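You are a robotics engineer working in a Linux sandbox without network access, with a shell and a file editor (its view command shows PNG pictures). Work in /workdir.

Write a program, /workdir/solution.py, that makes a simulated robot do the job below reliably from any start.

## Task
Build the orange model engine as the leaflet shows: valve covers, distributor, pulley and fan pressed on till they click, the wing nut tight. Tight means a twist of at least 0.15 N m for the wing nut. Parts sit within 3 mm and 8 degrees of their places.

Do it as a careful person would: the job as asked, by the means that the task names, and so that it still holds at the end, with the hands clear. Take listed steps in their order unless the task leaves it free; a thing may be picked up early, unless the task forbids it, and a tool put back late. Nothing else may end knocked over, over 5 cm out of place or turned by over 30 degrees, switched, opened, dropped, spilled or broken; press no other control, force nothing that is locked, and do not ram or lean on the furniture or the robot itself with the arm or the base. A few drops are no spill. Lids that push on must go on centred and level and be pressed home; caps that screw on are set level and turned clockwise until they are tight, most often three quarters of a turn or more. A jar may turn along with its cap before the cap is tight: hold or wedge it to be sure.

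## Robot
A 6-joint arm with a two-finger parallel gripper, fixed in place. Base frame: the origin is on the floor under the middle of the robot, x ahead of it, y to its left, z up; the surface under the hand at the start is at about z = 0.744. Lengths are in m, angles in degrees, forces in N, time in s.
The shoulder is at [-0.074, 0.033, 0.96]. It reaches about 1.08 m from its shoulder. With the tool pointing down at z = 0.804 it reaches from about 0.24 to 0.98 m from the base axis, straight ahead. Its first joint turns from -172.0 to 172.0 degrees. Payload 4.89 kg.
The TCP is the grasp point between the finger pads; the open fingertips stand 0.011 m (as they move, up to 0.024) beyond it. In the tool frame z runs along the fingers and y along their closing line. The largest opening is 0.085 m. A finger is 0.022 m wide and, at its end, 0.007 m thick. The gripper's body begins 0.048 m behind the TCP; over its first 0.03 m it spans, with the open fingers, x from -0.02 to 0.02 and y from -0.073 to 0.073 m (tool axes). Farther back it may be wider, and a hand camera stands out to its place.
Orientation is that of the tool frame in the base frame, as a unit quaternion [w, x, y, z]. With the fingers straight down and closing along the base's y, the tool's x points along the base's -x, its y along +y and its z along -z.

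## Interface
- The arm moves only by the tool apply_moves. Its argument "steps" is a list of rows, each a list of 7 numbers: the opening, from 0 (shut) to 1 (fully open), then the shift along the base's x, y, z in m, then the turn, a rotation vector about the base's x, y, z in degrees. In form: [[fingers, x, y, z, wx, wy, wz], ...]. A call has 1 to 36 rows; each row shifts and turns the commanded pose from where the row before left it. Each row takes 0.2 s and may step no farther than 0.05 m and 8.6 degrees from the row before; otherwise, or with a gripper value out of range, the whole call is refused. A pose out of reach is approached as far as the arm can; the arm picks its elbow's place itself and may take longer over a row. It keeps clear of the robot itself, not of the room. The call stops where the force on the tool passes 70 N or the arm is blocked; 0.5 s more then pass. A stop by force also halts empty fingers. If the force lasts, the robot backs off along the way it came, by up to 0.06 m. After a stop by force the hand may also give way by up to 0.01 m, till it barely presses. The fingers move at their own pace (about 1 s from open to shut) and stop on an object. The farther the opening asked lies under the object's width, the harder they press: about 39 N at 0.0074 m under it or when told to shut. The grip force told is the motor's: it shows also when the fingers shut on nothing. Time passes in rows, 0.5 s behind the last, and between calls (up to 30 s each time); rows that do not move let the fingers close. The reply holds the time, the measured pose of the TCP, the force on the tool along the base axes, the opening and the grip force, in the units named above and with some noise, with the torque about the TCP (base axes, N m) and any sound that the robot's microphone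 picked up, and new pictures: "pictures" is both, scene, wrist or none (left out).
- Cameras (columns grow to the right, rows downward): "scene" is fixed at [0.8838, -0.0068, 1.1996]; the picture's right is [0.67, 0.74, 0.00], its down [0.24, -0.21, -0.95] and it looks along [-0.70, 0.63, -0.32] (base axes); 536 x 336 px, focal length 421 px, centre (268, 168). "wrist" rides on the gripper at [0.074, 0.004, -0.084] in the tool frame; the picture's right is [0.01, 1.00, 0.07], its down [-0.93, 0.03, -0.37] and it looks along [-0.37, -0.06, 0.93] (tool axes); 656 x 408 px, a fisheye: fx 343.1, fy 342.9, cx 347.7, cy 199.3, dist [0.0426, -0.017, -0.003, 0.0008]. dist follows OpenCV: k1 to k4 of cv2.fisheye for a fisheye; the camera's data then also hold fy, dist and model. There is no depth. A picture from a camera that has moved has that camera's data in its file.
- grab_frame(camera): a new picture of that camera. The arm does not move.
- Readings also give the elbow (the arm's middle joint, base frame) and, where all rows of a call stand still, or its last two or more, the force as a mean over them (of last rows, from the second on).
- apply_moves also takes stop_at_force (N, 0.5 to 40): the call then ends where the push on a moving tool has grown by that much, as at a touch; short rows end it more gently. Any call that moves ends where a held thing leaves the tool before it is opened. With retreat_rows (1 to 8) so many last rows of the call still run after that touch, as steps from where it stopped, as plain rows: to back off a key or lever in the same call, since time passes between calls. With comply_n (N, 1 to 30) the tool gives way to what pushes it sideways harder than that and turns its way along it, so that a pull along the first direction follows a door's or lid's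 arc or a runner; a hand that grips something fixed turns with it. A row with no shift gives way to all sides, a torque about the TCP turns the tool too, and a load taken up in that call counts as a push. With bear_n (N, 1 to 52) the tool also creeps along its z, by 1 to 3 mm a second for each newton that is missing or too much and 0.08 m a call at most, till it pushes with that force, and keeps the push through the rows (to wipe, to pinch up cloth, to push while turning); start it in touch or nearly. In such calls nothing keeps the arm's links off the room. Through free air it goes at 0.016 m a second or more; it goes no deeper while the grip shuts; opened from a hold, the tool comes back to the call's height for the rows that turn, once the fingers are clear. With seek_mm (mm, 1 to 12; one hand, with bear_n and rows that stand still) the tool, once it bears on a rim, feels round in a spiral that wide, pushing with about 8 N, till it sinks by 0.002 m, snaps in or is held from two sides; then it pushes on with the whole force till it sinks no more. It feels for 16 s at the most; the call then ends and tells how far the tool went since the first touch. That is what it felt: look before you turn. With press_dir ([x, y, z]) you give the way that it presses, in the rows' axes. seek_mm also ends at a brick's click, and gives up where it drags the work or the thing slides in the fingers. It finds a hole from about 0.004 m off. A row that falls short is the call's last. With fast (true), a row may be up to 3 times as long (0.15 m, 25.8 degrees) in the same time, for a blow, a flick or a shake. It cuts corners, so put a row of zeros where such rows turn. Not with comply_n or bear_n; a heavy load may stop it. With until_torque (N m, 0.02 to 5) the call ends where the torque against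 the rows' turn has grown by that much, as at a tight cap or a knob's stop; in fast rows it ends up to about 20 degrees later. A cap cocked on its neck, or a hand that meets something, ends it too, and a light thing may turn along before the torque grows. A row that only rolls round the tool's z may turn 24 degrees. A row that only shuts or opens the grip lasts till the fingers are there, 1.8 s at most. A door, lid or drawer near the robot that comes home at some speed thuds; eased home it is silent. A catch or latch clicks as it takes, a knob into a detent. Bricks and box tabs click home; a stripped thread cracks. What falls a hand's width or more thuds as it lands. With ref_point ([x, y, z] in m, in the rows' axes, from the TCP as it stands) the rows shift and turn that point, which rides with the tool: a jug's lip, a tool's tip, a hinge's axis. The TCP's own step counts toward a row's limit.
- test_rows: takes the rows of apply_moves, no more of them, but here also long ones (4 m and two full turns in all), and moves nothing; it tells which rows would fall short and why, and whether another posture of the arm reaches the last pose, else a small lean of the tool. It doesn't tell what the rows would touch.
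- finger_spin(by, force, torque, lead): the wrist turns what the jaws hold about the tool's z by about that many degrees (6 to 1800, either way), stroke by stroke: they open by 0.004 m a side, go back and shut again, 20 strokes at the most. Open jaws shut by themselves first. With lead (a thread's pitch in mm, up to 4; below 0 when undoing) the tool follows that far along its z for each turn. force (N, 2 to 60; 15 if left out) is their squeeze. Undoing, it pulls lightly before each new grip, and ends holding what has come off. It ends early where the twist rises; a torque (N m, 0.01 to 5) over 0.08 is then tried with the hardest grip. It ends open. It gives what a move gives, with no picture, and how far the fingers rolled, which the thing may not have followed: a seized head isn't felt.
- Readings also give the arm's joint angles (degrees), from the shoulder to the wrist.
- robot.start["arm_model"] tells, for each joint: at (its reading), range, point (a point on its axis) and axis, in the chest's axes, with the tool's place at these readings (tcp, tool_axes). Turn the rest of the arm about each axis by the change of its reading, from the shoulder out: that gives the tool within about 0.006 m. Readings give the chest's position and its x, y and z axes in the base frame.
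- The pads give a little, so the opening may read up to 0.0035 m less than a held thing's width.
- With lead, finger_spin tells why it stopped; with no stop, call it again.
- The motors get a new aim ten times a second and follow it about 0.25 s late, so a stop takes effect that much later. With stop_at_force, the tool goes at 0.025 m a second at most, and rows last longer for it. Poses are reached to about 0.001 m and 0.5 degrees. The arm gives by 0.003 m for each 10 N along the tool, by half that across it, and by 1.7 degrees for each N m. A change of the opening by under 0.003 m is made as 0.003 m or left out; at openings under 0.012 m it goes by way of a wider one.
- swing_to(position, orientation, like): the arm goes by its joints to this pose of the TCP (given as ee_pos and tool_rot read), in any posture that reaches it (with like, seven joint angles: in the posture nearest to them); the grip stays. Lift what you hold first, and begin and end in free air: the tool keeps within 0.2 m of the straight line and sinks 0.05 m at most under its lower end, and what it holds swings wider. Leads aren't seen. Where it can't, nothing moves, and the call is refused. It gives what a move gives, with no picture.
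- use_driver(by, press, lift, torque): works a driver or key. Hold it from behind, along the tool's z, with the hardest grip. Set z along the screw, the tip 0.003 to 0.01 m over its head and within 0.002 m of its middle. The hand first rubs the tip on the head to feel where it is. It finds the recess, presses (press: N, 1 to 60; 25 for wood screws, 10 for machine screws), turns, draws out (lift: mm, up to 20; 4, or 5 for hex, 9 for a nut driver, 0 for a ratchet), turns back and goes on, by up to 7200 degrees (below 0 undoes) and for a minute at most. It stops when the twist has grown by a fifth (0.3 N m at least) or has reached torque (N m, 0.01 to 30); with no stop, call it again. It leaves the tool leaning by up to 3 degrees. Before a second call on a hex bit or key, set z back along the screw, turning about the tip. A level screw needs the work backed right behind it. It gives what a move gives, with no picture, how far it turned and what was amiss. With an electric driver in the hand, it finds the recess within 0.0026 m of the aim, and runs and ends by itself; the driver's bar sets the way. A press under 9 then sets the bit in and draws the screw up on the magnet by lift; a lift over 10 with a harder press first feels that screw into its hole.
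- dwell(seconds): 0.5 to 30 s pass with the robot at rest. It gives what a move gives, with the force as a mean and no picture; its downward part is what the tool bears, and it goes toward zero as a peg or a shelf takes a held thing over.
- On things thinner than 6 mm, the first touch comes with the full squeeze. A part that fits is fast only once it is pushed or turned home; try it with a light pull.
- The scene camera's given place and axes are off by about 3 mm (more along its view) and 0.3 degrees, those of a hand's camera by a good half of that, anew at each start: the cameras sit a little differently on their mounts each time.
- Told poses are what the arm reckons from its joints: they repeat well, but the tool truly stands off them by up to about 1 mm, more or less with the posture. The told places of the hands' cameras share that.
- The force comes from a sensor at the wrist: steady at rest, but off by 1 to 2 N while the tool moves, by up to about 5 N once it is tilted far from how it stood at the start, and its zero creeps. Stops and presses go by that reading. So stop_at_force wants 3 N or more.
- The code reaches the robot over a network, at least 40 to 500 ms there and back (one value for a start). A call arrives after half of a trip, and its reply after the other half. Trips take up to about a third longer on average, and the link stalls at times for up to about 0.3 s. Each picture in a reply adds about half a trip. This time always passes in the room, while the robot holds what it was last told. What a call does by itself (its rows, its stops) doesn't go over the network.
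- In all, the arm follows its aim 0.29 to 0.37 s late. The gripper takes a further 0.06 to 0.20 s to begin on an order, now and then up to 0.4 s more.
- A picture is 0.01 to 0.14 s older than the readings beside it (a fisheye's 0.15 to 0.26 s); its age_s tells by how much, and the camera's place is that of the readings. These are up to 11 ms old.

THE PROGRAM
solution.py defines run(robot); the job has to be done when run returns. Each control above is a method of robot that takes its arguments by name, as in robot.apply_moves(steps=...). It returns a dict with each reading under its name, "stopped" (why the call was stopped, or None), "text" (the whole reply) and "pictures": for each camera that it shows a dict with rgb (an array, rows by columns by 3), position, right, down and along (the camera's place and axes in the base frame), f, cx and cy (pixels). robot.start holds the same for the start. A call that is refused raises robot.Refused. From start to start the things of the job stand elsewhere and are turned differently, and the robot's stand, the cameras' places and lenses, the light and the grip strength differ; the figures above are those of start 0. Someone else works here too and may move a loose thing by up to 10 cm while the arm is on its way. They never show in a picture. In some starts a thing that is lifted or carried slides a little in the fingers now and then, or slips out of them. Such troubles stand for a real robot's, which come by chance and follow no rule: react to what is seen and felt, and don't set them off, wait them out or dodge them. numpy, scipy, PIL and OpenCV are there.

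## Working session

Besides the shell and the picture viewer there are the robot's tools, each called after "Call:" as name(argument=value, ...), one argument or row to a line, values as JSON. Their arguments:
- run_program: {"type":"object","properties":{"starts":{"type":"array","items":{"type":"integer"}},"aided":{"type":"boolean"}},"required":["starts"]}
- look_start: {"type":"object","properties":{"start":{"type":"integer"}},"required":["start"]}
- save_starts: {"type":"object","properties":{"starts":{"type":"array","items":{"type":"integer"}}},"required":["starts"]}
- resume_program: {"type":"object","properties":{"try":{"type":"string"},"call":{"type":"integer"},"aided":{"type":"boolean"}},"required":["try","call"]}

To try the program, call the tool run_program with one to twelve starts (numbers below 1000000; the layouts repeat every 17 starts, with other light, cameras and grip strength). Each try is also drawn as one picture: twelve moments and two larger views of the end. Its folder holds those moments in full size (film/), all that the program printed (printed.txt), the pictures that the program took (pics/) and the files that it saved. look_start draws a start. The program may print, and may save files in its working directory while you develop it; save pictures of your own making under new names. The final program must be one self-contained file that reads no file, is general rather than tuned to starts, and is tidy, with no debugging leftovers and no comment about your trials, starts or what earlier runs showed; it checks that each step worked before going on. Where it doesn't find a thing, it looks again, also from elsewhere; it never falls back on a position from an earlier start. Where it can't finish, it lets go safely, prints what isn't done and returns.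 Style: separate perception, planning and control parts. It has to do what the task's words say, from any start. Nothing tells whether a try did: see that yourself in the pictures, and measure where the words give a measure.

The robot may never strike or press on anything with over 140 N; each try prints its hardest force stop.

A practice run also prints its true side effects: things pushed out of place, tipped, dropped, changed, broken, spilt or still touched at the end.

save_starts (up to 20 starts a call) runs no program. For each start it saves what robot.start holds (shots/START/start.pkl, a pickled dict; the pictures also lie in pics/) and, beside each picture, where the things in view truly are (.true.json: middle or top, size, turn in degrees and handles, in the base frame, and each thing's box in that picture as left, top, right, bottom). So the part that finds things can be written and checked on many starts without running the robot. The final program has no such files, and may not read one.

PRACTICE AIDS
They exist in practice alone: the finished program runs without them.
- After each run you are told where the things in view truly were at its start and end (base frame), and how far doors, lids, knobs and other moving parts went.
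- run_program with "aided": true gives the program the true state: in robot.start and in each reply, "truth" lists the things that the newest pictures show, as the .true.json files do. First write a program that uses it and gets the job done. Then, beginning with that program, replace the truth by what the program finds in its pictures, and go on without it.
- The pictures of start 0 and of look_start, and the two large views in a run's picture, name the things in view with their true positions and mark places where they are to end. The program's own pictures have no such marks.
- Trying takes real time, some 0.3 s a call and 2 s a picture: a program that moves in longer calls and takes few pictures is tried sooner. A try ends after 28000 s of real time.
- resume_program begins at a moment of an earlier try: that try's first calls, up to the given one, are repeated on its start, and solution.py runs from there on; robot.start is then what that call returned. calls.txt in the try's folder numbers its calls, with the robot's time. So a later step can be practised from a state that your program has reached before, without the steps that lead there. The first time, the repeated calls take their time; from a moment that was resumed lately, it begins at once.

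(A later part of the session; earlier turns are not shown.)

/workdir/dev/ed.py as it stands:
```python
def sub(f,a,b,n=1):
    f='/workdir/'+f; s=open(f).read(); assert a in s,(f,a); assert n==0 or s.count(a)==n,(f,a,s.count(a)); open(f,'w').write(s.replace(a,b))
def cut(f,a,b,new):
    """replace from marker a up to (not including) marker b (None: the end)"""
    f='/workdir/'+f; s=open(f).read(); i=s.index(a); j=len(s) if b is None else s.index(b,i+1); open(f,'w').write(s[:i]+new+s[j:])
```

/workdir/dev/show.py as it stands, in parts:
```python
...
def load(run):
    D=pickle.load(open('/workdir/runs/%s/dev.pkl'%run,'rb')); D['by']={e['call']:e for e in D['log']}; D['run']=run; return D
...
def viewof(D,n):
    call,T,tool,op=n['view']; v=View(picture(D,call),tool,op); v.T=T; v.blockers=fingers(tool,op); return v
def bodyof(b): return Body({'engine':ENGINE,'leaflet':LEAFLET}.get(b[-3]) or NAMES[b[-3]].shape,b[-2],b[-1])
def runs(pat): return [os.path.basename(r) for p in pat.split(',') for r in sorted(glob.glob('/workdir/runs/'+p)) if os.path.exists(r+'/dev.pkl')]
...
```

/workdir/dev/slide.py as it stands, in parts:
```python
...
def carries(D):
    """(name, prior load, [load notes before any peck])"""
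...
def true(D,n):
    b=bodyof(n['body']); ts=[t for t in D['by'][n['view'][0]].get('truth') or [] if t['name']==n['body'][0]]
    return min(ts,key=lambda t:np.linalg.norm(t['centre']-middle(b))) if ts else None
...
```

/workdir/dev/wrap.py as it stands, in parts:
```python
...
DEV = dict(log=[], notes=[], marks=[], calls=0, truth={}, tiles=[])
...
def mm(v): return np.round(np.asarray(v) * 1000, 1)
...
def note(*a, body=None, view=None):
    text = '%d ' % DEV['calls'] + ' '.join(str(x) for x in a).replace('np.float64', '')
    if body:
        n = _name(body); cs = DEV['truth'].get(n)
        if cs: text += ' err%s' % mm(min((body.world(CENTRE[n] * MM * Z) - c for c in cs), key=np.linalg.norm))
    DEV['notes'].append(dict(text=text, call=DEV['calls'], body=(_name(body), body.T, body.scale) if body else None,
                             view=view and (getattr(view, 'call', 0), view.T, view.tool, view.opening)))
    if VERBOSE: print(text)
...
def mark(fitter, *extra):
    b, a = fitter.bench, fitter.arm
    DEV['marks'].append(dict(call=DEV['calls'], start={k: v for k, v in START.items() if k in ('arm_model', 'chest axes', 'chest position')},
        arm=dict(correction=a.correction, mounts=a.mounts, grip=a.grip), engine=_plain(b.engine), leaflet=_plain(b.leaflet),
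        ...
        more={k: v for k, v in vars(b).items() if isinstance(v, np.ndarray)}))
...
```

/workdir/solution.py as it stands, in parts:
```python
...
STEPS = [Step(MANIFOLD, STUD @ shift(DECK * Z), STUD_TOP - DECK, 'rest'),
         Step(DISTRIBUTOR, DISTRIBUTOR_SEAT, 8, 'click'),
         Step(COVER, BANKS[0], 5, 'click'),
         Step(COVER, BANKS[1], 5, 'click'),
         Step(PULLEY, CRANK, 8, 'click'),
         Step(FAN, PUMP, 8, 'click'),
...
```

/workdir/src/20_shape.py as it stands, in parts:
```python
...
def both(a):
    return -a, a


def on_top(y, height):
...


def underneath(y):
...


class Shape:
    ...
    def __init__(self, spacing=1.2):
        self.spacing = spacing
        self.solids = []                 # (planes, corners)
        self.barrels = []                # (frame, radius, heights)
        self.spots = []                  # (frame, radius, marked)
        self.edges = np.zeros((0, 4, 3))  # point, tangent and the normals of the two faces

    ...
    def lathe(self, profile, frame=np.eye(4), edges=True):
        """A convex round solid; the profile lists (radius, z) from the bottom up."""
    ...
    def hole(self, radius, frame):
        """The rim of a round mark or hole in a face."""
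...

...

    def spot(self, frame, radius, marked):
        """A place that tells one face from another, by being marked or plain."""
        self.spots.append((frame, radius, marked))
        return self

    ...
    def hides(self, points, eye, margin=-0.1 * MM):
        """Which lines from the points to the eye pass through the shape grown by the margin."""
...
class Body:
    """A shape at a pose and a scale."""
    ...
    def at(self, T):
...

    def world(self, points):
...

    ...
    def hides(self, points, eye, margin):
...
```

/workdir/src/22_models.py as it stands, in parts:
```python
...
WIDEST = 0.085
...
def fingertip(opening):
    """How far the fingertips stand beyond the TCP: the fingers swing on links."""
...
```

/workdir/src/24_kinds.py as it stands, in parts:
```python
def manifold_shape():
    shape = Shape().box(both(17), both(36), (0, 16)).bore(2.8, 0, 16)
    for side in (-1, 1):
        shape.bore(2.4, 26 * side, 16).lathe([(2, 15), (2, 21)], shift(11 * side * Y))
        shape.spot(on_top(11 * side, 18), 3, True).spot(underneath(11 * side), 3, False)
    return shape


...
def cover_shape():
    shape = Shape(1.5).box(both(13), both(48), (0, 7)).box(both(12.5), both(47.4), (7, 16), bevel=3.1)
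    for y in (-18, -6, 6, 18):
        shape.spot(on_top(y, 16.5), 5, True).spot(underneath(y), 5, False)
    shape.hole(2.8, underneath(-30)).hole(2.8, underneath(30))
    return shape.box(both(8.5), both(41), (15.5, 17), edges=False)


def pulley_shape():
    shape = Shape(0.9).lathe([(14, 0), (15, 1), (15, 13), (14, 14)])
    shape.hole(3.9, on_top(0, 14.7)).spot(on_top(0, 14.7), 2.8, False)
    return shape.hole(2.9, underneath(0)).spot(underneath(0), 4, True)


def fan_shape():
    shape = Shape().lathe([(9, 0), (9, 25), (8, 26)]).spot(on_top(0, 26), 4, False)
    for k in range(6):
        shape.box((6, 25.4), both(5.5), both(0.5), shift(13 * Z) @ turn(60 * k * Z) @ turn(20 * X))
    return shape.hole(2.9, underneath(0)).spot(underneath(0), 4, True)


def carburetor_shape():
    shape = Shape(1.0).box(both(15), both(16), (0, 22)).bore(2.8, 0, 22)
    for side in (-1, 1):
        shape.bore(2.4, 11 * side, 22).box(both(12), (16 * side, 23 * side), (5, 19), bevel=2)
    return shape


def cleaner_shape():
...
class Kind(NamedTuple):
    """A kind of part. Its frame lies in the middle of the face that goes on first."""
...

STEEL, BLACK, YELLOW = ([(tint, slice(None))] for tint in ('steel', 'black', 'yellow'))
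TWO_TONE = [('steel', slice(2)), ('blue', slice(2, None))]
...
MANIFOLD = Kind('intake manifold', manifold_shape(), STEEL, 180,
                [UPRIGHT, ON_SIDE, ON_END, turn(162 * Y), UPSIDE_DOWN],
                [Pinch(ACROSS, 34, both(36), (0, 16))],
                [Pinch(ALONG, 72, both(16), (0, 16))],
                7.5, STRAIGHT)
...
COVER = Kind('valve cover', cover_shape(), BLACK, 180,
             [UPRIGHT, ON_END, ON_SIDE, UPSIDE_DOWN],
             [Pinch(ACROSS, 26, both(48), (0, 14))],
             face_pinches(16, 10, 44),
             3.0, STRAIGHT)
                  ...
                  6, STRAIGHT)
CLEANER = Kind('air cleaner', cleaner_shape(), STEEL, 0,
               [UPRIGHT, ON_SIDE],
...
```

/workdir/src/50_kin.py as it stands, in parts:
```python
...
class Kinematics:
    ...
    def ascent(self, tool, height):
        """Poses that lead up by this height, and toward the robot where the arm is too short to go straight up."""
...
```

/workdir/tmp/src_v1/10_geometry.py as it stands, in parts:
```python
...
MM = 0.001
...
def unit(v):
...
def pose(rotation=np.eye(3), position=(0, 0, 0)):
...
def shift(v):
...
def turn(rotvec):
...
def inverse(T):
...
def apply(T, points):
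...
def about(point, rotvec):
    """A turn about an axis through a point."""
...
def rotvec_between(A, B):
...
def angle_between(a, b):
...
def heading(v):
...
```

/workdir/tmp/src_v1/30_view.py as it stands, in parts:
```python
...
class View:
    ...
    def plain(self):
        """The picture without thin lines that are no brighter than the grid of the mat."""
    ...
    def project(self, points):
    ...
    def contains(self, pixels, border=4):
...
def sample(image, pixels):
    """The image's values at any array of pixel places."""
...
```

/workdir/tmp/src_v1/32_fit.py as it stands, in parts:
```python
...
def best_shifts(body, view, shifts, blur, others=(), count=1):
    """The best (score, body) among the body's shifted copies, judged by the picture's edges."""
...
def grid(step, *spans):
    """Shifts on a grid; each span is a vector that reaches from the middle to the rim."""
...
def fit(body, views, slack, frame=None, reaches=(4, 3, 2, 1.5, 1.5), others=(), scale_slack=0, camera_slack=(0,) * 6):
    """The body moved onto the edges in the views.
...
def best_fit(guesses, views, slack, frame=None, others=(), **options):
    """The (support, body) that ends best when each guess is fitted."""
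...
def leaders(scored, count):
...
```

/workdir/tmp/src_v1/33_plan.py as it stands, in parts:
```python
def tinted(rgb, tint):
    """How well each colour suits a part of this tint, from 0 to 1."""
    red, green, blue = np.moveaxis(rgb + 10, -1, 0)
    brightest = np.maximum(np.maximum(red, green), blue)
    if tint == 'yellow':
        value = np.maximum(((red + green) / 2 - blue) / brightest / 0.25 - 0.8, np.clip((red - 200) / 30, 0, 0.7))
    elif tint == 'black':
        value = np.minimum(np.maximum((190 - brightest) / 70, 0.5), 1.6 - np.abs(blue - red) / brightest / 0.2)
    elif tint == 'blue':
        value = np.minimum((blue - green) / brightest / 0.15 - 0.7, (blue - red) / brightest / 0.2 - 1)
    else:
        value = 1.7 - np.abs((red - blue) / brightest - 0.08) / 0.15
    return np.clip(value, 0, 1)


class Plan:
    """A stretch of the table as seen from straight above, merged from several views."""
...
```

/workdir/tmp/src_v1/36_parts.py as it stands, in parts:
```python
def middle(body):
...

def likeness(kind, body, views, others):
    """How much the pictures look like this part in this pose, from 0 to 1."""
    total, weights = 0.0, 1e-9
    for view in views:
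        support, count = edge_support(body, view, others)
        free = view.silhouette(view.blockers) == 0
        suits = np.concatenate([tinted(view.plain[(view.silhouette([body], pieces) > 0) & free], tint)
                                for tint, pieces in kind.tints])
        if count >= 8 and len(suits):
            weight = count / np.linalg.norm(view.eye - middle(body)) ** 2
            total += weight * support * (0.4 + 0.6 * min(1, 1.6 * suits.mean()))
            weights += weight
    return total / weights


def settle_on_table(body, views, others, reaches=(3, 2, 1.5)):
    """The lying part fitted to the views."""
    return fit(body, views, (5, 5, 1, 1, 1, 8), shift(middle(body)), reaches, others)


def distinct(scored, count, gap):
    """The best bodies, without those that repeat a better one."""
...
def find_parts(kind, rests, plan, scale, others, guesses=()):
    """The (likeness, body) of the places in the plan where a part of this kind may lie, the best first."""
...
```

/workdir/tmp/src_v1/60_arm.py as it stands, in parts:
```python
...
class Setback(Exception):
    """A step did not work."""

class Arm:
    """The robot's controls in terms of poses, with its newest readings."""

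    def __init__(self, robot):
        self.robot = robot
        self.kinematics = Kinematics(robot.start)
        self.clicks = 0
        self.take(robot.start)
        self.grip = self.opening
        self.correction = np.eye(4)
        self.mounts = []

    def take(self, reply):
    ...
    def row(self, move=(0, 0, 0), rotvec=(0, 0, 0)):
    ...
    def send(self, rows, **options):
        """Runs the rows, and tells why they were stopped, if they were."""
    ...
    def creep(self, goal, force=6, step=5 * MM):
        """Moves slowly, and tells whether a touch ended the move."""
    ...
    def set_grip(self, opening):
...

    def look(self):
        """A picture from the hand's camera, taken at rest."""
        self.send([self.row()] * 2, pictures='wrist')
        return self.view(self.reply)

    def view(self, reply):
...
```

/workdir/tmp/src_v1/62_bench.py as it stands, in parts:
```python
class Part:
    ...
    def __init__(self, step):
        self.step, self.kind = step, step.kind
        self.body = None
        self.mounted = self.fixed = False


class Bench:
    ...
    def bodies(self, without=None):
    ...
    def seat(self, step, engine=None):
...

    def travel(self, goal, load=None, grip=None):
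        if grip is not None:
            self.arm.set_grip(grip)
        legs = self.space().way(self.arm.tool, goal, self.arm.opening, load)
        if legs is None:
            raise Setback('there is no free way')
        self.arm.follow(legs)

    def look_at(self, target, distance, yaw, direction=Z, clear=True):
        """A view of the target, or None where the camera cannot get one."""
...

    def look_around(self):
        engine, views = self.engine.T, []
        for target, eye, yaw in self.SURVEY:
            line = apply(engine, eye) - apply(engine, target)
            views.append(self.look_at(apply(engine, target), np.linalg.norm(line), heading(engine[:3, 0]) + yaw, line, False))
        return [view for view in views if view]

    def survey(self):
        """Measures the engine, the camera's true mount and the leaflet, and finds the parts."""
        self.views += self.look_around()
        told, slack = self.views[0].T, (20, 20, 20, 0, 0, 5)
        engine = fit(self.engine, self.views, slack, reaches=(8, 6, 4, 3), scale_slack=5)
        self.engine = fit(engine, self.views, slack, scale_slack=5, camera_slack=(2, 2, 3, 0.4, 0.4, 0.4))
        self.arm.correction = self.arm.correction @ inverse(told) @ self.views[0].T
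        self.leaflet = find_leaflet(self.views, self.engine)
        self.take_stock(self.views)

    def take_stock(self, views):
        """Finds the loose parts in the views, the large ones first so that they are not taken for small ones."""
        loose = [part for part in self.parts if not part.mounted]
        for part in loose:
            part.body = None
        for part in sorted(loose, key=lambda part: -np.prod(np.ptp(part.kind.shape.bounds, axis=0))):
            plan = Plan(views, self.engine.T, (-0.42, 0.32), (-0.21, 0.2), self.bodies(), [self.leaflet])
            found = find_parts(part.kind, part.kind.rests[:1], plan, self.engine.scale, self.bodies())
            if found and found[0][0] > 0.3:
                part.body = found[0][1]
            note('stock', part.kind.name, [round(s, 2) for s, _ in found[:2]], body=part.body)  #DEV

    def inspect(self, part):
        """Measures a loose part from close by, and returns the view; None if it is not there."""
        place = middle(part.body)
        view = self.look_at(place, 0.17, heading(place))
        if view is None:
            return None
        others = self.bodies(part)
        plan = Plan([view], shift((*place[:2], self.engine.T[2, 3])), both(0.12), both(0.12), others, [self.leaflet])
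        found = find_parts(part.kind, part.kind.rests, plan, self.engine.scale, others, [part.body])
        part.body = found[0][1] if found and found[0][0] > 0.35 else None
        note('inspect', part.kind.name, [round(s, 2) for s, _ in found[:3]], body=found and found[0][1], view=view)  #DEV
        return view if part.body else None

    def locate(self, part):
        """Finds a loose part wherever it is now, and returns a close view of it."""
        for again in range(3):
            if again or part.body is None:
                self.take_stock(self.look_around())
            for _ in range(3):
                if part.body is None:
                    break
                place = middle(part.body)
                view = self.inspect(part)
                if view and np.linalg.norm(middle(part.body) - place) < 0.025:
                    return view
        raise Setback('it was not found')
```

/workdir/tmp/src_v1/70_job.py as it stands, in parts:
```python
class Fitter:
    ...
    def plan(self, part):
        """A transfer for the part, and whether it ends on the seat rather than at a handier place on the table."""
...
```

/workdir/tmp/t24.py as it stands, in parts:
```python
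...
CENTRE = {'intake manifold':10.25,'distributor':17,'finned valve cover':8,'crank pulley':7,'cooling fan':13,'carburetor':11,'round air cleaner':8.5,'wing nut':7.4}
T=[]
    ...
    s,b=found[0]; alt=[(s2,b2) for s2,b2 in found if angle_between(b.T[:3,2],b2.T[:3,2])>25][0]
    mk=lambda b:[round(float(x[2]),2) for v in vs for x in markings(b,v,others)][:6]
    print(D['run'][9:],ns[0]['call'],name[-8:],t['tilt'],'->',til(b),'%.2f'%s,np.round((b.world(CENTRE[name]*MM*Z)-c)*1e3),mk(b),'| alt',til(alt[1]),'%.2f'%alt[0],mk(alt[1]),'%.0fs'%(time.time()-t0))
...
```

View /workdir/tmp/a.png

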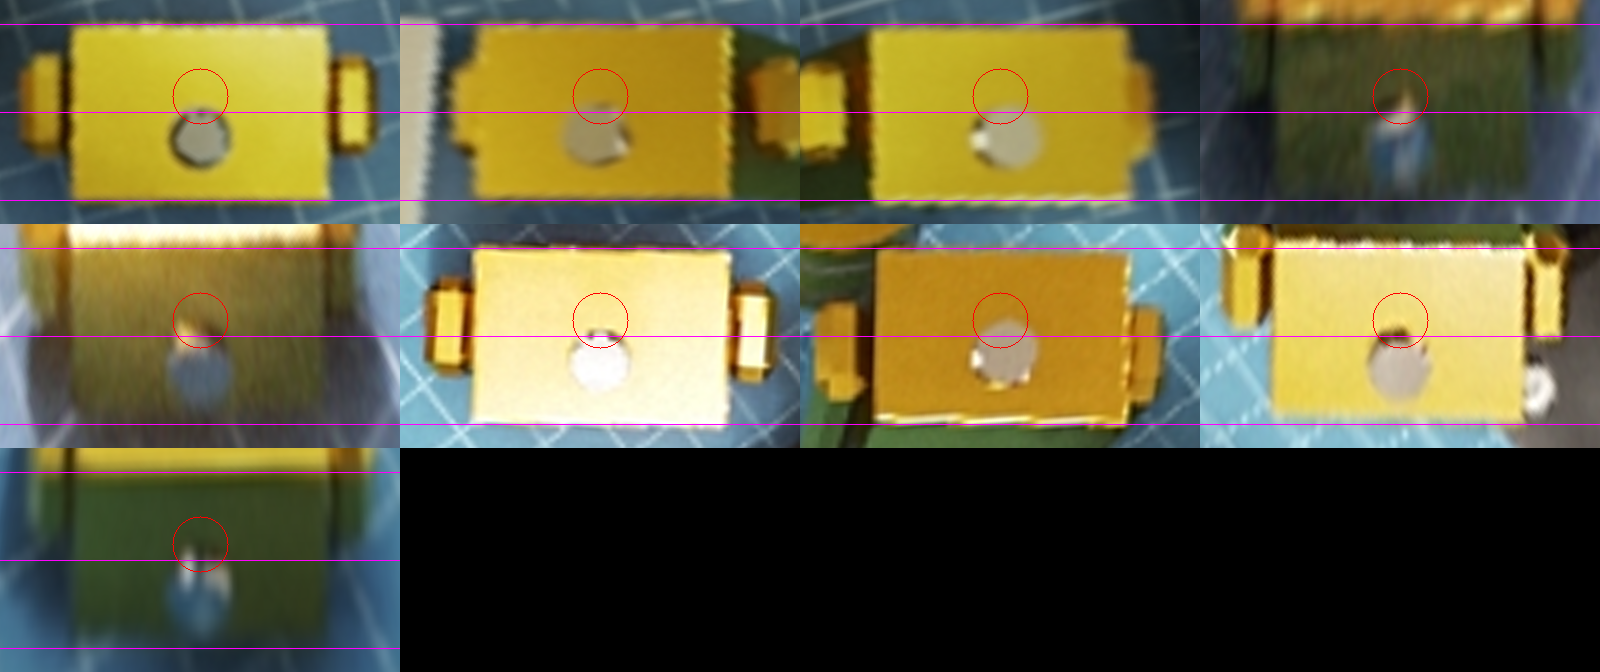

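```bash
cd /workdir && cat > tmp/e.py <<'E'
exec(open('dev/ed.py').read())
sub('src/20_shape.py','''    def spot(self, frame, radius, marked):
        """A place that tells one face from another, by being marked or plain."""
        self.spots.append((frame, radius, marked))''','''    def spot(self, frame, radius, look):
        """A place that tells one face from another: it is 'marked', 'plain', 'lighter' or 'darker'."""
        self.spots.append((frame, radius, look))''')
sub('src/20_shape.py','# (frame, radius, marked)','# (frame, radius, look)')
f='src/24_kinds.py'
sub(f,"3, True).spot(underneath(11 * side), 3, False)","3, 'marked').spot(underneath(11 * side), 3, 'plain')")
sub(f,"5, True).spot(underneath(y), 5, False)","5, 'marked').spot(underneath(y), 5, 'plain')")
sub(f,".spot(on_top(0, 14.7), 2.8, False)",".spot(on_top(0, 15), 2.5, 'lighter')")
sub(f,"""(underneath(0)).spot(underneath(0), 4, True)


def fan""".replace('(underneath(0)).spot',' underneath(0)).spot'),""" underneath(0)).spot(underneath(0), 2.2, 'darker')


def fan""")
sub(f,".spot(underneath(0), 4, True)",".spot(underneath(0), 4, 'marked')")
sub(f,".spot(on_top(0, 26), 4, False)",".spot(on_top(0, 26), 4, 'plain')")
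sub(f,"""(16 * side, 23 * side), (5, 19), bevel=2)
""","""(16 * side, 23 * side), (5, 19), bevel=2)
        screw = shift((16.5 * side, 0, 8)) @ turn(90 * side * Y)
        shape.hole(3.5, screw).spot(screw, 2.2, 'lighter')
""")
sub(f,"Kind('air cleaner', cleaner_shape(), STEEL,","Kind('air cleaner', cleaner_shape(), CHROME,")
sub(f,"STEEL, BLACK, YELLOW = ([(tint, slice(None))] for tint in ('steel', 'black', 'yellow'))","STEEL, CHROME, BLACK, YELLOW = ([(tint, slice(None))] for tint in ('steel', 'chrome', 'black', 'yellow'))")
sub('src/33_plan.py',"""    else:
        value = 1.7 - np.abs((red - blue) / brightest - 0.08) / 0.15
""","""    elif tint == 'chrome':
        value = np.maximum(1.2 + (red - blue) / brightest / 0.15, 0.3)
    else:
        value = 1.7 - np.abs((red - blue) / brightest - 0.08) / 0.15
""")
f='src/36_parts.py'
cut(f,'def markings(','def likeness(','''def markings(body, view, others):
    """For each telling place of the part that the view shows: how squarely, and how well it suits, from -1 to 1."""
    disc = grid(0.25, 3 * X, 3 * Y)
    inner, outer = np.linalg.norm(disc, axis=1) <= 1, np.abs(np.linalg.norm(disc, axis=1) - 2.6) < 0.3
    for frame, radius, look in body.shape.spots:
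        points = body.world(apply(frame, disc * radius) * MM)
        line, pixels = unit(view.eye - points.mean(0)), view.project(points)
        facing = line @ body.T[:3, :3] @ frame[:3, 2]
        if facing > 0.3 and view.contains(pixels).all() and not any(
                other.hides(points[inner] + 4 * MM * line, view.eye, 0).any() for other in [*view.blockers, *others]):
            colours = sample(view.rgb, pixels)
            if look in ('marked', 'plain'):
                grey = colours[inner].mean(-1)
                sign = np.log2((grey.std() + 0.1) / (grey.mean() + 40) / 0.05)
            else:
                sign = np.log((colours[inner, 2].mean() + 20) / (colours[outer, 2].mean() + 20)) / 0.25 - 0.4
            yield facing, np.clip(sign, -1, 1) * (1 if look in ('marked', 'lighter') else -1)


''')
sub(f,"for facing, suits, _ in marks) / (sum(mark[0] for mark in marks) + 0.1)","for facing, suits in marks) / (sum(facing for facing, _ in marks) + 0.1)")
cut(f,'def recognise(',None,'''def recognise(kind, plan, others, guess):
    """The (likeness, body) of the ways in which the part may lie or lean in close views, the best first."""
    found = find_parts(kind, kind.rests, plan, guess.scale, others, [guess])
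    for body in distinct(found, 3, 0.008) * (len(plan.views) > 1):
        body = fit(body, plan.views, (5, 5, 5, 15, 15, 10), shift(middle(body)), (7, 6, 5, 4, 3, 2, 1.5), others)
        found.append((0.85 * likeness(kind, body, plan.views, others), body))
    return sorted(found, key=lambda pair: -pair[0])


def find_in_hand(load, view, others):
    """The (support, load) of a held part. It is taken to have slid in the fingers only where that clearly shows."""
    body, (across, closing, ahead) = load.at(view.tool @ load.T), view.tool[:3, :3].T
    pads = view.tool @ shift((fingertip(view.opening) - 6 * MM) * Z)
    along = best_shifts(body, view, grid(0.5 * MM, 0.012 * body.T[:3, 2]), 1.0, others, 2)
    anyhow = [found for angle in range(-30, 31, 3) for found in best_shifts(
        body.at(about(pads[:3, 3], angle * closing) @ body.T), view, grid(0.7 * MM, 0.012 * across, 0.012 * ahead), 1.2, others)]
    results = []
    for doubt, guesses in ((0, [body]), (0.08, leaders(along, 2)), (0.2, leaders(anyhow, 3))):
        support, found = best_fit(guesses, [view], (0.7, 0.5, 0.7, 0.5, 0.5 + 5 * doubt, 0.5), pads, others, reaches=(3, 2, 1.5))
        results.append((support - doubt, (support, found or body)))
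    support, found = leaders(results, 1)[0]
    find_in_hand.all = [round(r[1][0], 2) for r in results]  #DEV
    return support, found.at(inverse(view.tool) @ found.T)


def find_on_seat(step, home, views, others):
    """The (likeness, body) of a part that sits on its pegs, home or not."""
    kind, reach = step.kind, (step.peg + 3) * MM * home.scale / 2
    twists = [0] if kind is COVER else range(0, max(kind.period, 1), 4)
    shifts = grid(0.5 * MM, reach * home.T[:3, 2]) + reach * home.T[:3, 2]
    guesses = [found for view, twist in itertools.product(views, twists)
               for found in best_shifts(home.at(home.T @ turn(twist * Z)), view, shifts, 1.2, others)]
    fitted = [fit(guess, views, (0.7, 0.7, 3, 1.5, 1.5, 3), others=others) for guess in [home] + leaders(guesses, 5)]
    return max(((likeness(kind, body, views, others), body) for body in fitted), key=lambda pair: pair[0])
''')
E
python tmp/e.py; python tmp/t24.py 'carb|pulley|cleaner|fan'; cat > tmp/t28.py <<'E'
exec(open('dev/slide.py').read())
import collections; S=collections.defaultdict(list)
for run in runs(sys.argv[1]):
    D=load(run)
    for name,L,ns,pre,T0 in carries(D):
        if not true(D,pre): continue
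        e0=apply(inverse(T0),true(D,pre)['centre'])-L.world(CENTRE[name]*MM*Z)
        for n in ns:
            v=viewof(D,n); t=true(D,n); s,L2=find_in_hand(L,v,[])
            if t:
                e=(apply(inverse(v.tool),t['centre'])-L2.world(CENTRE[name]*MM*Z))*1e3; a=t['tilt']-angle_between((v.tool@L2.T)[:3,2],Z); S[name].append(s)
                if np.abs(e).max()>1.8 or abs(a)>2 or s<.33 or s>find_in_hand.all[0]+.02: print(run[9:],n['call'],name[-8:],find_in_hand.all,'prior',np.round(e0*1e3,1),'now',np.round(e,1),round(a))
            L=L2
for k,v in S.items(): print(k,len(v),np.round(np.percentile(v,[0,50,100]),2))
E
python tmp/t28.py '014*'; cat tmp/t26.txt | grep -E '!|shove' ; wc -l tmp/t26.txt
```

```text
14 135 k pulley [0.7, 0.7, 0.69] prior [ 2.1 -1.2 -2.8] now [ 2.2 -0.3 -1.9] 0
14 137 k pulley [0.47, 0.76, 0.81] prior [ 2.1 -1.2 -2.8] now [ 4.8 -0.1 -7.1] 0
15 59 tributor [0.41, 0.55, 0.69] prior [0.8 0.4 0.1] now [-0.7  0.2  0.9] 1
15 162 k pulley [0.64, 0.67, 0.74] prior [ 1.6  0.3 -1.2] now [ 2.4 -0.  -1.2] -1
15 284  cleaner [0.55, 0.55, 0.56] prior [0.6 0.4 1.1] now [ 0.3 -0.4  0.3] 180
15 286  cleaner [0.57, 0.58, 0.57] prior [0.6 0.4 1.1] now [ 0.  -0.8 -0.1] 179
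6 441 k pulley [0.63, 0.66, 0.71] prior [ 2.7  0.8 -1.8] now [ 2.4  0.2 -2.1] -1
6 443 k pulley [0.75, 0.76, 0.73] prior [ 2.7  0.8 -1.8] now [ 2.  -0.  -2.7] 0
6 478 k pulley [0.65, 0.69, 0.83] prior [ 2.3  0.9 -2.8] now [ 1.8  1.1 -2.3] 0
6 480 k pulley [0.71, 0.72, 0.71] prior [ 2.3  0.9 -2.8] now [ 2.2  0.  -2.5] 0
9 27 manifold [0.61, 0.59, 0.61] prior [ 1.5 -0.2 -1. ] now [ 2.  -1.6 -0.4] -1
9 171 tributor [0.47, 0.58, 0.64] prior [ 2.4 -0.3 -1. ] now [ 1.7 -0.5 -0.8] 0
9 213 ve cover [0.64, 0.64, 0.64] prior [-0.4 -1.8  0.2] now [-0.6 -2.2  0.8] -1
9 310 rburetor [0.6, 0.62, 0.63] prior [-1.5 -0.   0.3] now [-0.4 -1.9 -0.2] 0
9 328  cleaner [0.48, 0.48, 0.55] prior [-2.2 -0.4  1.2] now [-0.8 -1.8  0.8] -1
intake manifold 17 [0.55 0.76 0.89]
distributor 16 [0.58 0.71 0.85]
finned valve cover 20 [0.38 0.62 0.78]
crank pulley 13 [0.6  0.7  0.78]
cooling fan 8 [0.39 0.51 0.85]
carburetor 9 [0.55 0.64 0.75]
round air cleaner 10 [0.48 0.56 0.75]
wing nut 10 [0.72 0.77 0.87]
(0, 1, 3) nifold L4 [170  10]: lay1(0>0) shove lay1(0>0) shove lay1(0>0) shove LOOP!!!! 5s
(0, 3, 1) nifold L9 [-236   28]: lay1(26>49) shove lay0(30>60) mount 5s
(0, 3, 5) nifold L4 [147   7]: lay1(26>49) shove lay0(37>55) mount 21s
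58 tmp/t26.txtTraceback (most recent call last):
  File "/workdir/tmp/t24.py", line 12, in <module>
    found=recognise(kind,plan,E.scale,others,g.at(F@g.T))
TypeError: recognise() takes 4 positional arguments but 5 were given
```

```bash
cd /workdir && sed -i 's/recognise(kind,plan,E.scale,others/recognise(kind,plan,others/; s/float(x\[2\])/float(x[1])/' tmp/t24.py && python tmp/t24.py 'carb|pulley|cleaner|fan'; python dev/slide.py '01[04]*'; python dev/show.py 014_start14,014_start6 '(pregrasp|load) pulley' 400 4 1.25
```

```text
20 167 rburetor 90 -> 89 0.59 [-0. -0. -0.] [1.0, 1.0, 1.0] | alt 92 0.35 [-1.0, -1.0, -1.0] 5s
25 123 rburetor 0 -> 1 0.59 [ 0. -1. -0.] [1.0, 1.0] | alt 179 0.48 [0.1, -0.62] 5s
29 122 rburetor 90 -> 90 0.58 [-1. -0. -1.] [0.57, 1.0, 1.0] | alt 91 0.39 [-0.78, -1.0, -1.0] 6s
31 152 rburetor 0 -> 1 0.62 [-1.  0. -0.] [1.0] | alt 179 0.51 [-0.0] 5s
20 146 ling fan 180 -> 180 0.87 [ 0. -1.  0.] [1.0, 1.0] | alt 0 0.61 [-1.0, -1.0] 7s
25 101 ling fan 153 -> 153 0.65 [-0.  0.  0.] [1.0, 1.0, 1.0] | alt 27 0.45 [-1.0, -1.0, -1.0] 7s
31 131 ling fan 180 -> 180 0.84 [0. 1. 2.] [1.0, 1.0, 1.0] | alt 0 0.58 [-1.0, -1.0, -1.0] 6s
20 125 k pulley 87 -> 89 0.59 [-0. -0.  0.] [1.0, 1.0] | alt 90 0.44 [-1.0, -1.0] 2s
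29 99 k pulley 180 -> 104 0.11 [-78. -18.   5.] [0.48, 0.4] | alt 90 0.09 [-0.44, -0.14] 2s
31 111 k pulley 87 -> 89 0.47 [0. 1. 2.] [] | alt 91 0.43 [] 2s
20 188  cleaner 90 -> 90 0.36 [ 0. -0.  1.] [] | alt 90 0.35 [] 3s
24 129  cleaner 180 -> 1 0.68 [0. 0. 0.] [] | alt 90 0.12 [] 3s
29 144  cleaner 0 -> 1 0.76 [-1. -1. -1.] [] | alt 89 0.15 [] 3s
010_start12 21 intake manifold  [0.6 0.7 0.3] -0 | [1.2 0.1 4.7] 0 | [1.2 0.6 4.9] -0 |
010_start12 40 distributor  [-0.   0.1 -0.2] 0 | [ 0.4 -0.1  0.3] 1 | [-9.8  0.3 -9. ] -14 |
010_start12 59 finned valve cover  [-0.   0.  -0.6] -1 | [ 0.7 -0.6  1.3] -1 | [ 0.8  0.2 -2.7] 0 |
010_start12 quiet 1
014_start14 111 finned valve cover  [-0.3 -0.1  0.1] -1 | [-0.7 -0.6  1.8] -1 |
014_start14 quiet 4
014_start15 52 distributor  [ 0.2 -1.6  0.3] -1 | [-0.4 -1.1  0.3] -2 |
014_start15 106 finned valve cover  [-0.1 -0.2  0.6] -2 | [-0.6 -0.6  0.2] 1 |
014_start15 280 round air cleaner  [-0.2 -1.  -0.5] 179 | [-0.3 -1.5 -1. ] 179 |
014_start15 quiet 13
014_start3 quiet 10
014_start6 185 distributor  [ 0.1 -1.1  0.1] -2 | [-0.6 -0.7 -0.1] -1 |
014_start6 quiet 13
014_start8 quiet 5
014_start9 37 intake manifold  [-0.2 -0.4 -0.5] -0 | [-1.6 -1.1  0.3] 0 |
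014_start9 56 distributor  [-1.4  1.6  0.3] -1 | [-2.4  2.   0. ] 0 |
014_start9 quiet 9
```

View /workdir/tmp/a.png

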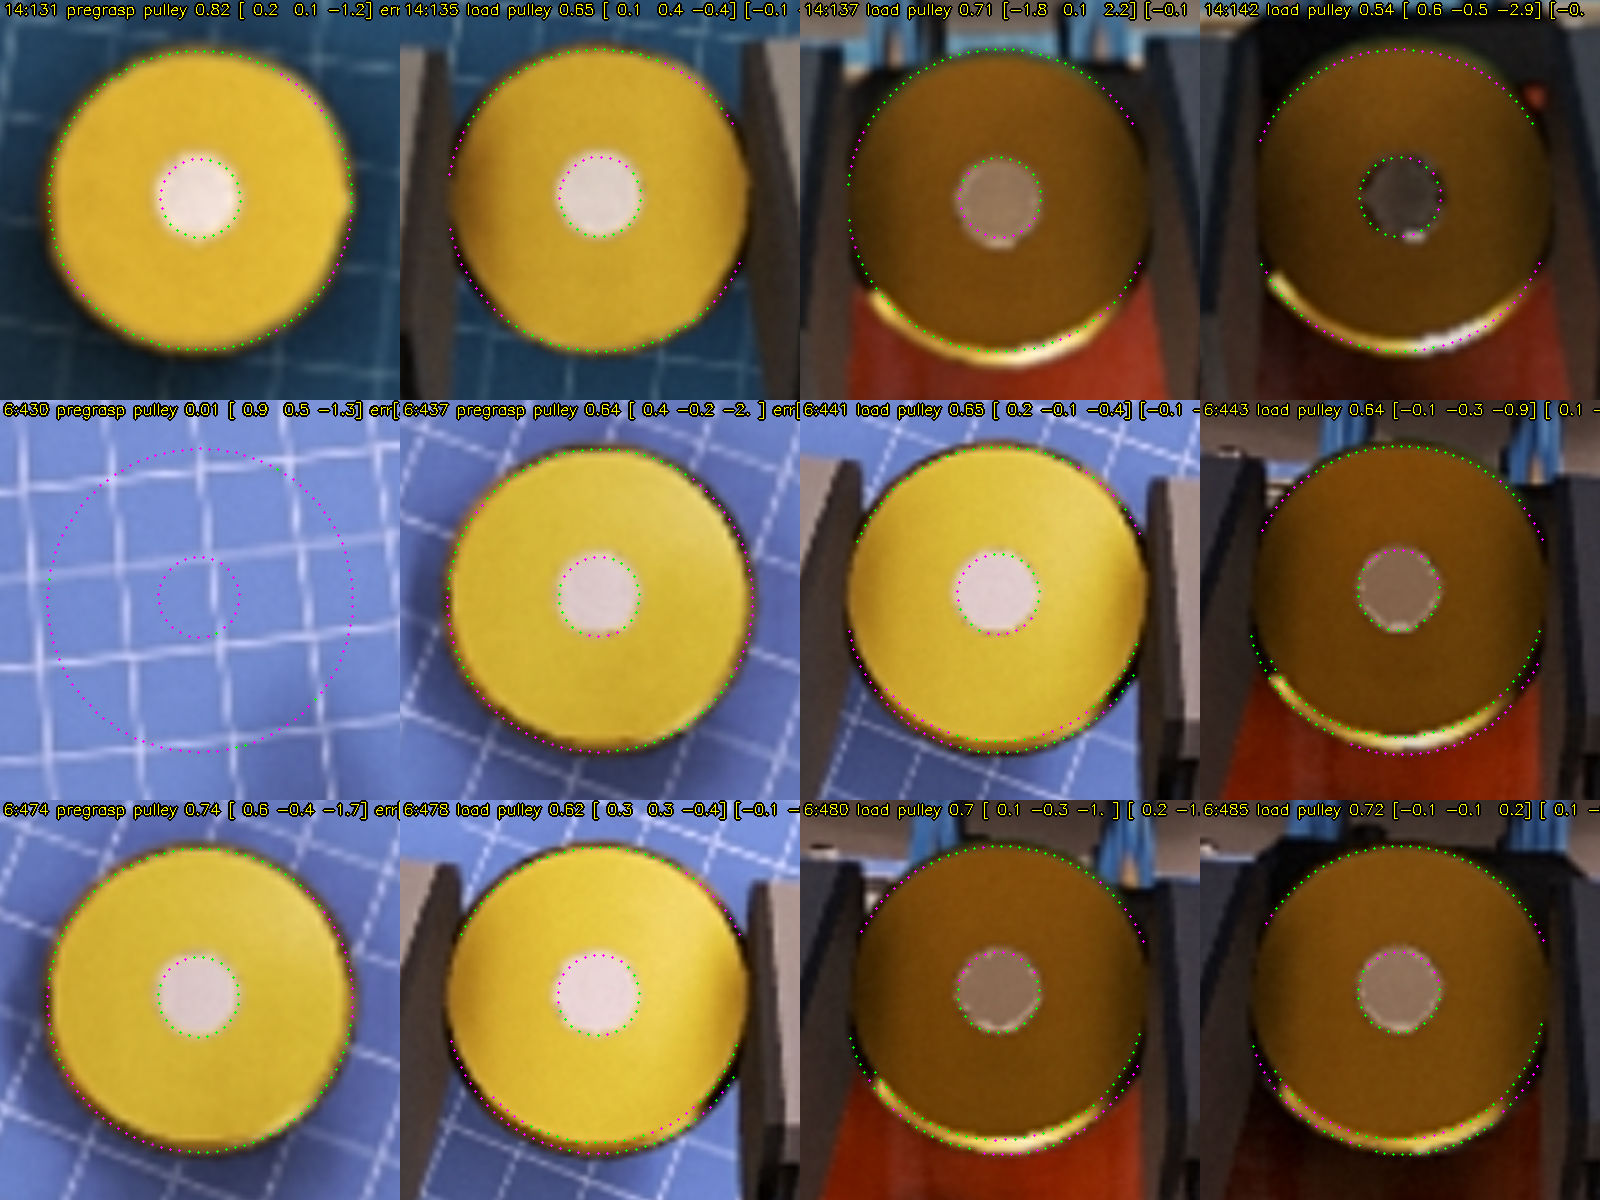

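```bash
cd /workdir && cat > tmp/e.py <<'E'
exec(open('dev/ed.py').read())
sub('src/24_kinds.py',"lathe([(14, 0), (15, 1), (15, 13), (14, 14)])","lathe([(14.5, 0), (14.5, 14)])")
sub('src/24_kinds.py',"shape.hole(3.9, on_top(0, 14.7))","shape.hole(4, on_top(0, 15))")
sub('src/36_parts.py',"""        results.append((support - doubt, (support, found or body)))
""","""        if found:
            moved, line = (middle(found) - middle(body)) / MM, unit(middle(body) - view.eye)
            unseen = max(0, abs(moved @ line) - 1.3 * np.linalg.norm(np.cross(moved, line)))
            results.append((support - doubt - 0.06 * unseen, (support, found)))
""")
sub('src/36_parts.py',"    results = []\n    for doubt","    results = [(-1, (0.0, body))]\n    for doubt")
sub('src/36_parts.py',"for r in results]  #DEV","for r in results[1:]]  #DEV")
sub('src/36_parts.py',"(5, 5, 1, 1, 1, 8), shift(middle(body)), reaches","(5, 5, 0.6, 1, 1, 8), shift(middle(body)), reaches")

f='src/60_arm.py'
sub(f,'''    def look(self):''','''    def push(self, direction, idle, force, depth):
        """Pushes step by step till something clicks, or the force or the depth is reached. Returns the force."""
        clicks, start = self.clicks, self.tool[:3, 3]
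        for _ in range(20):
            pushed = (idle - self.force) @ direction
            if self.clicks > clicks or pushed > force or (self.tool[:3, 3] - start) @ direction > depth:
                break
            self.send([self.row(2 * MM * direction)] + [self.row()] * 3)
        note('push', mm((self.tool[:3, 3] - start) @ direction), round(pushed), self.clicks > clicks)  #DEV
        return pushed

    def ease(self, idle):
        """Gives way till nothing presses on the tool."""
        for _ in range(5):
            if np.linalg.norm(self.force - idle) < 3:
                break
            self.send([self.row(self.tool[:3, :3] @ (self.GIVE * ((self.force - idle) @ self.tool[:3, :3])))] + [self.row()] * 3)

    def look(self):''')
sub(f,'''    """The robot's controls in terms of poses, with its newest readings."""
''','''    """The robot's controls in terms of poses, with its newest readings."""

    GIVE = np.array([0.15, 0.15, 0.3]) * MM   # for each newton along the tool's axes
''')

f='src/62_bench.py'
sub(f,"        self.mounted = self.fixed = False\n","        self.just_laid = self.mounted = self.fixed = False\n")
sub(f,"""        if legs is None:
            raise Setback('there is no free way')""","""        if legs is None:
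            self.arm.creep(self.arm.kinematics.ascent(self.arm.tool, 0.03)[0])
            raise Setback('there is no free way')""")
sub(f,'''    def travel(''','''    def places(self):
        """Places on the mat where a part may be laid down."""
        return apply(self.engine.T, grid(0.02, 0.18 * X, 0.06 * Y) - 0.06 * Y)

    def travel(''')
cut(f,'    def look_around(','    def survey(','''    def look_around(self, aside=0 * X):
        """Views of all that lies round the engine; aside shifts the camera from its usual places."""
        engine, views = self.engine.T, []
        self.arm.set_grip(WIDEST)
        for target, eye, yaw in self.SURVEY:
            line = apply(engine, eye + aside) - apply(engine, target)
            views.append(self.look_at(apply(engine, target), np.linalg.norm(line), heading(engine[:3, 0]) + yaw, line, False))
        return [view for view in views if view]

''')
cut(f,'    def take_stock(',None,'''    def take_stock(self, views):
        """Finds the loose parts that clearly lie as before or as usual, the large ones first."""
        loose = {part: part.body for part in self.parts if not part.mounted}
        for part in loose:
            part.body = None
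        for part in sorted(loose, key=lambda part: -np.ptp(part.kind.shape.bounds, axis=0).max()):
            found = self.search(part, views, part.kind.rests[:1], [loose[part]] if loose[part] else [])
            if found and found[0][0] > (0.5 if part.kind in (MANIFOLD, COVER) else 0.33):
                part.body = found[0][1]
            note('stock', part.kind.name, [round(s, 2) for s, _ in found[:2]], body=part.body)  #DEV

    def search(self, part, views, rests, guesses=()):
        plan = Plan(views, self.engine.T, (-0.46, 0.32), (-0.21, 0.22), self.bodies(), [self.leaflet])
        return find_parts(part.kind, rests, plan, self.engine.scale, self.bodies(), guesses, 8)

    def inspect(self, part, guess):
        """Looks closely for a loose part near the guess, from above and from two sides. Returns the views if it is there."""
        part.body, views = guess, []
        for leans, least in (((0,), 0.2), ((0.8, -0.8), 0.3)):
            place, axes = middle(part.body), part.body.T[:3, :3].T
            across = unit(axes[0 if abs(axes[2, 2]) > 0.9 else 2] * [1, 1, 0])
            if not part.kind.period and abs(axes[2, 2]) > 0.9 or not views:
                across = np.cross(Z, unit(place * [1, 1, 0]))
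            yaw = heading(place) + (heading(across) - heading(place)) % 180 - 90
            views += filter(None, (self.look_at(place, 0.17, yaw, Z + lean * across) for lean in leans))
            others, reach = self.bodies(part), both(0.12 if len(leans) == 1 else 0.065)
            frame = shift((*place[:2], self.engine.T[2, 3]))
            found = views and recognise(part.kind, Plan(views, frame, reach, reach, others, [self.leaflet]), others, part.body)
            part.body = found[0][1] if found and found[0][0] > least else None
            note('inspect', part.kind.name, len(views), [(round(s, 2), round(angle_between(b.T[:3, 2], Z))) for s, b in found[:1] + [x for x in found if angle_between(x[1].T[:3, 2], found[0][1].T[:3, 2]) > 30][:1]], body=found and found[0][1], view=views and views[-1])  #DEV
            if part.body is None:
                return None
        return views

    def locate(self, part):
        """Finds a loose part wherever it is now, and returns close views of it."""
        self.arm.set_grip(WIDEST)
        views = part.body and self.inspect(part, part.body)
        for aside in (0 * X, (-0.12, 0.02, 0.06), (0.06, -0.06, -0.05)):
            if views:
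                break
            around = self.look_around(np.array(aside))
            self.take_stock(around)
            part.body = None
            guesses = distinct(self.search(part, around, part.kind.rests), 3, 0.03)
            views = next(filter(None, (self.inspect(part, guess) for guess in guesses)), None)
        if not views:
            raise Missing('it was not found')
        return views

    def check_seat(self, part):
        """Looks whether the part sits on its pegs. Returns how far it is from home, or None if it is not there."""
        home, others, views = Body(part.kind.shape, self.seat(part.step), self.engine.scale), self.bodies(part), []
        place, axis, front = middle(home), home.T[:3, 2], -self.engine.T[:3, 1]
        sides = [axis + 0.6 * Z + 0.8 * (front + side * np.cross(Z, front)) for side in (-1, 1)]
        part.body = home
        for side in [None] + sides:
            views += filter(None, [self.arm.look() if side is None else self.look_at(place, 0.17, heading(-side), side, False)])
            sure, body = find_on_seat(part.step, home, views, others)
            note('seated', part.kind.name, part.fixed, round(sure, 2), mm(apply(inverse(home.T), body.T[:3, 3])), np.round(rotvec_between(home.T, body.T), 1), body=body, view=views[-1])  #DEV
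            if sure > 0.35:
                break
        part.mounted = sure > 0.2
        part.body = body if part.mounted else None
        return apply(inverse(home.T), body.T[:3, 3])[2] if part.mounted else None
''')
sub('src/60_arm.py','''class Arm:''','''class Missing(Setback):
    """A thing is nowhere to be seen."""


class Arm:''')
E
python tmp/e.py;  python tmp/t28.py '014*' | grep pulley; grep -h seated runs/014*/notes.txt | cut -d' ' -f2- | sort | sed 's/ err.*//' | awk '{printf "%s; ", $0} NR%2==0 {print ""}' | tr -s ' '
```

```text
14 135 k pulley [0.71, 0.67, 0.81] prior [ 2.1 -1.2 -2.8] now [ 2.1 -0.4 -2.4] 0
14 137 k pulley [0.81, 0.6, 0.77] prior [ 2.1 -1.2 -2.8] now [ 1.9 -0.1 -3.5] 0
15 146 k pulley [0.67, 0.81, 0.83] prior [-0.5 -0.   0. ] now [0.3 0.5 0.3] -1
15 160 k pulley [0.83, 0.83, 0.88] prior [ 1.6  0.3 -1.2] now [ 1.7  0.2 -2.2] 0
15 162 k pulley [0.69, 0.71, 0.72] prior [ 1.6  0.3 -1.2] now [ 2.5 -0.4 -2.2] -1
3 220 k pulley [0.68, 0.71, 0.75] prior [ 0.9 -0.5 -1.5] now [ 0.7 -0.1 -1.9] 0
6 441 k pulley [0.93, 0.9, 0.86] prior [ 2.7  0.8 -1.8] now [ 2.4  0.4 -2.6] -1
6 443 k pulley [0.87, 0.89, 0.84] prior [ 2.7  0.8 -1.8] now [ 2.3  0.1 -3.9] 0
6 478 k pulley [0.94, 0.93, 0.93] prior [ 2.3  0.9 -2.8] now [ 1.7  1.2 -2.9] 0
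6 480 k pulley [0.84, 0.85, 0.81] prior [ 2.3  0.9 -2.8] now [ 2.5  0.1 -3.7] 0
9 245 k pulley [0.69, 0.67, 0.74] prior [ 1.5  0.4 -1.1] now [ 1.9  0.2 -1.3] 0
9 248 k pulley [0.54, 0.68, 0.73] prior [ 1.5  0.4 -1.1] now [ 1.7 -1.6 -2.2] 0
crank pulley 13 [0.54 0.81 0.94]
seated air cleaner True 0.58 [-0.1 -1.8 0.3] [0.2 0.4 0. ]; seated air cleaner True 0.64 [ 0.1 -0.4 1.8] [-2.4 0.3 0. ]; 
seated air cleaner True 0.69 [-0.6 0. 1.5] [ 0.7 -0.1 -0. ]; seated air cleaner True 0.74 [ 0.3 -0.8 1.8] [-3.3 1.3 -0. ]; 
seated carburetor True 0.54 [ 0.3 0.5 -1.3] [ 0.7 -0.3 0.1]; seated carburetor True 0.6 [-0.2 -0. -1.2] [ 0.2 -0.9 -0.1]; 
seated carburetor True 0.63 [ 0. 0.8 -1.3] [-1.2 1. -0.1]; seated carburetor True 0.67 [-0.1 0.7 -0.5] [1.2 0.6 0.1]; 
seated distributor True 0.67 [-0. 0.3 0.4] [0.2 0.6 0. ]; seated distributor True 0.74 [ 0.3 -0. -0. ] [-0.3 0.6 0. ]; 
seated fan False 0.8 [ 0.8 -0.4 4.9] [ 1.7 0.9 -0.1]; seated fan True 0.76 [ 1.2 -1.1 2.2] [1.9 1.4 0.5]; 
seated fan True 0.82 [ 0.4 -0.4 2.3] [ 0.6 0.8 -0.9]; seated fan True 0.83 [0.4 0.2 1.9] [ 0.2 -0.1 -0.1]; 
seated fan True 0.86 [ 0.8 -0.9 3.2] [0.4 1.3 0. ]; seated intake manifold True 0.74 [0.2 0.3 1.2] [ 0.4 -0.7 0.4]; 
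seated intake manifold True 0.86 [-0.1 0.5 -0.2] [-0.1 -0.2 -0.2]; seated intake manifold True 0.9 [-0. 0.5 -0.1] [ 0.1 -0. -0.1]; 
seated intake manifold True 0.9 [-0.1 0.3 0.2] [0.1 0. 0.1]; seated intake manifold True 1.0 [-0.1 -0.1 -0. ] [-0.2 -0.1 -0.2]; 
seated pulley False 0.08 [-0.1 -0.1 1.4] [ 0.2 -0. -0.1]; seated pulley False 0.09 [ 0.1 -0.2 1.9] [0.5 0. 0.1]; 
seated pulley False 0.09 [ 0.3 -0.1 1.3] [0.3 0. 0.6]; seated pulley False 0.1 [ 0. -0.7 4.8] [-0.2 0. 0.3]; 
seated pulley False 0.11 [ 0.4 -0.7 4.6] [-0.5 -0. 0.4]; seated pulley False 0.16 [ 1.2 0.2 -0.4] [0. 0. 1.2]; 
seated pulley False 0.72 [ 0.2 -0.9 0.7] [ 0.3 -0.3 -0.7]; seated pulley False 0.75 [0.2 0.2 1.4] [ 0.7 -0.1 0.3]; 
seated pulley True 0.0 [-0. 0. 0.] [0. 0. 0.]; seated pulley True 0.0 [-0. 0. -0.] [0. 0. 0.]; 
seated pulley True 0.77 [ 0.3 0.4 -0.5] [ 1.3 -0.1 -0.1]; seated pulley True 0.78 [-0.3 0.4 -0.2] [ 1.4 -1.2 0.5]; 
seated valve cover False 0.73 [-0.5 0.5 -1.2] [0.9 0.6 0.4]; seated valve cover False 0.82 [-0.3 0.3 1.6] [-0. 0.5 -0.1]; 
seated valve cover True 0.43 [-3.2 -0.5 2.8] [4. 1.9 1.8]; seated valve cover True 0.48 [ 0.1 0.6 -1.7] [-0.7 0.9 1.3]; 
seated valve cover True 0.53 [-2.6 0.3 0.7] [0.7 3.9 0.2]; seated valve cover True 0.72 [-0.4 0.5 -1.2] [-0.5 -1.6 -0.8]; 
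seated valve cover True 0.78 [0. 0.4 0.4] [-0.2 -0.7 -0.1]; seated valve cover True 0.82 [-0.1 0. 0.1] [0.1 0.5 0. ]; 
seated wing nut True 0.12 [ 0.5 0.2 -2.1] [-0.5 -0.1 -0.2]; seated wing nut True 0.13 [-0. 0.5 -2.1] [-0.3 -0.8 -0.4]; 
seated wing nut True 0.16 [ 0.1 0.1 -2.1] [ 0.5 -0.2 -0.1]; seated wing nut True 0.18 [ 1.3 0.4 -3.6] [ 0.1 0.4 -0.4]; 
```

```bash
cd /workdir && cat > dev/final.py <<'E'
# final.py RUNGLOB: true end places against the seats
exec(open('/workdir/dev/slide.py').read())
for run in runs(sys.argv[1]):
    D=load(run); E=bodyof(D['marks'][0]['engine']); out=run[4:]
    for st in STEPS:
        name=[n for n,k in NAMES.items() if k is st.kind][0]; S=E.T@pose(st.seat[:3,:3],st.seat[:3,3]*MM*E.scale)
        ds=[apply(inverse(S),t['centre'])*1e3-CENTRE[name]*E.scale*Z for e in D['log'] if e.get('pictures') for t in e.get('truth') or [] if t['name']==name]
        ds=[d for d in ds if np.linalg.norm(d)<8]
        out+=' %s%s'%(name.split()[-1][:3],np.round(ds[-1],1) if ds else '-')
    print(' '.join(out.split()))
E
python dev/final.py '014*'; ls runs/014_start3; grep -E '!' tmp/t26.txt; grep -c shove tmp/t26.txt; wc -l tmp/t26.txt
```

```text
start14 man[-0.1 -0.1 0.3] dis[ 0.9 -0.1 0.1] cov[-0. -0.4 1.1] cov[-0.7 0.1 0.5] pul[0.3 2. 7.7] fan- car- cle- nut-
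start15 man[ 0. 0.8 -0.7] dis[-0.5 0.4 -0.5] cov[ 0.1 0.5 -0.6] cov[ 0.3 -0.2 -0.4] pul[ 0.1 -1.1 0.8] fan[-0.1 -0.2 1.3] car[ 0. 0.8 -0.6] cle[-0.1 -0.6 -0.3] nut[-0.7 0.1 3.6]
start3 man[-0.8 -0.5 0.2] dis[0.3 0.1 0.8] cov[-0.3 0.1 -0.4] cov[0.4 0.1 0.1] pul[0.2 0.1 1.4] fan[-0.1 0. 1.5] car[ 0.2 -0.3 0.3] cle[ 0. 0.7 -0.1] nut[ 0.2 -0.3 4.8]
start6 man[0.1 0.4 0.7] dis[-0.1 0.6 0.6] cov[-1. 0.7 -0.5] cov[ 0.4 -0.6 0.6] pul[-0.2 -0.3 0.6] fan[-0.3 0.3 -0.1] car[0.1 0.4 0.1] cle[-0.1 1.4 -0.4] nut[-0.9 0.3 3.8]
start8 man- dis- cov- cov- pul- fan- car- cle- nut-
start9 man[ 1.7 0.8 -0.2] dis[ 1.9 -0.2 -0.2] cov[ 1.8 -0.7 0.4] cov[-1. -0.2 -2. ] pul[ 1.1 -0.6 1. ] fan[ 1.2 -0.3 1.2] car[ 2.4 0.1 -0.4] cle[ 1.7 0.8 -0.4] nut[ 1. -0. 4.2]
calls.txt
dev.pkl
film
film.png
notes.txt
pics
printed.txt
solution.py
(0, 1, 3) nifold L4 [170  10]: lay1(0>0) shove lay1(0>0) shove lay1(0>0) shove LOOP!!!! 5s
4
141 tmp/t26.txt
```

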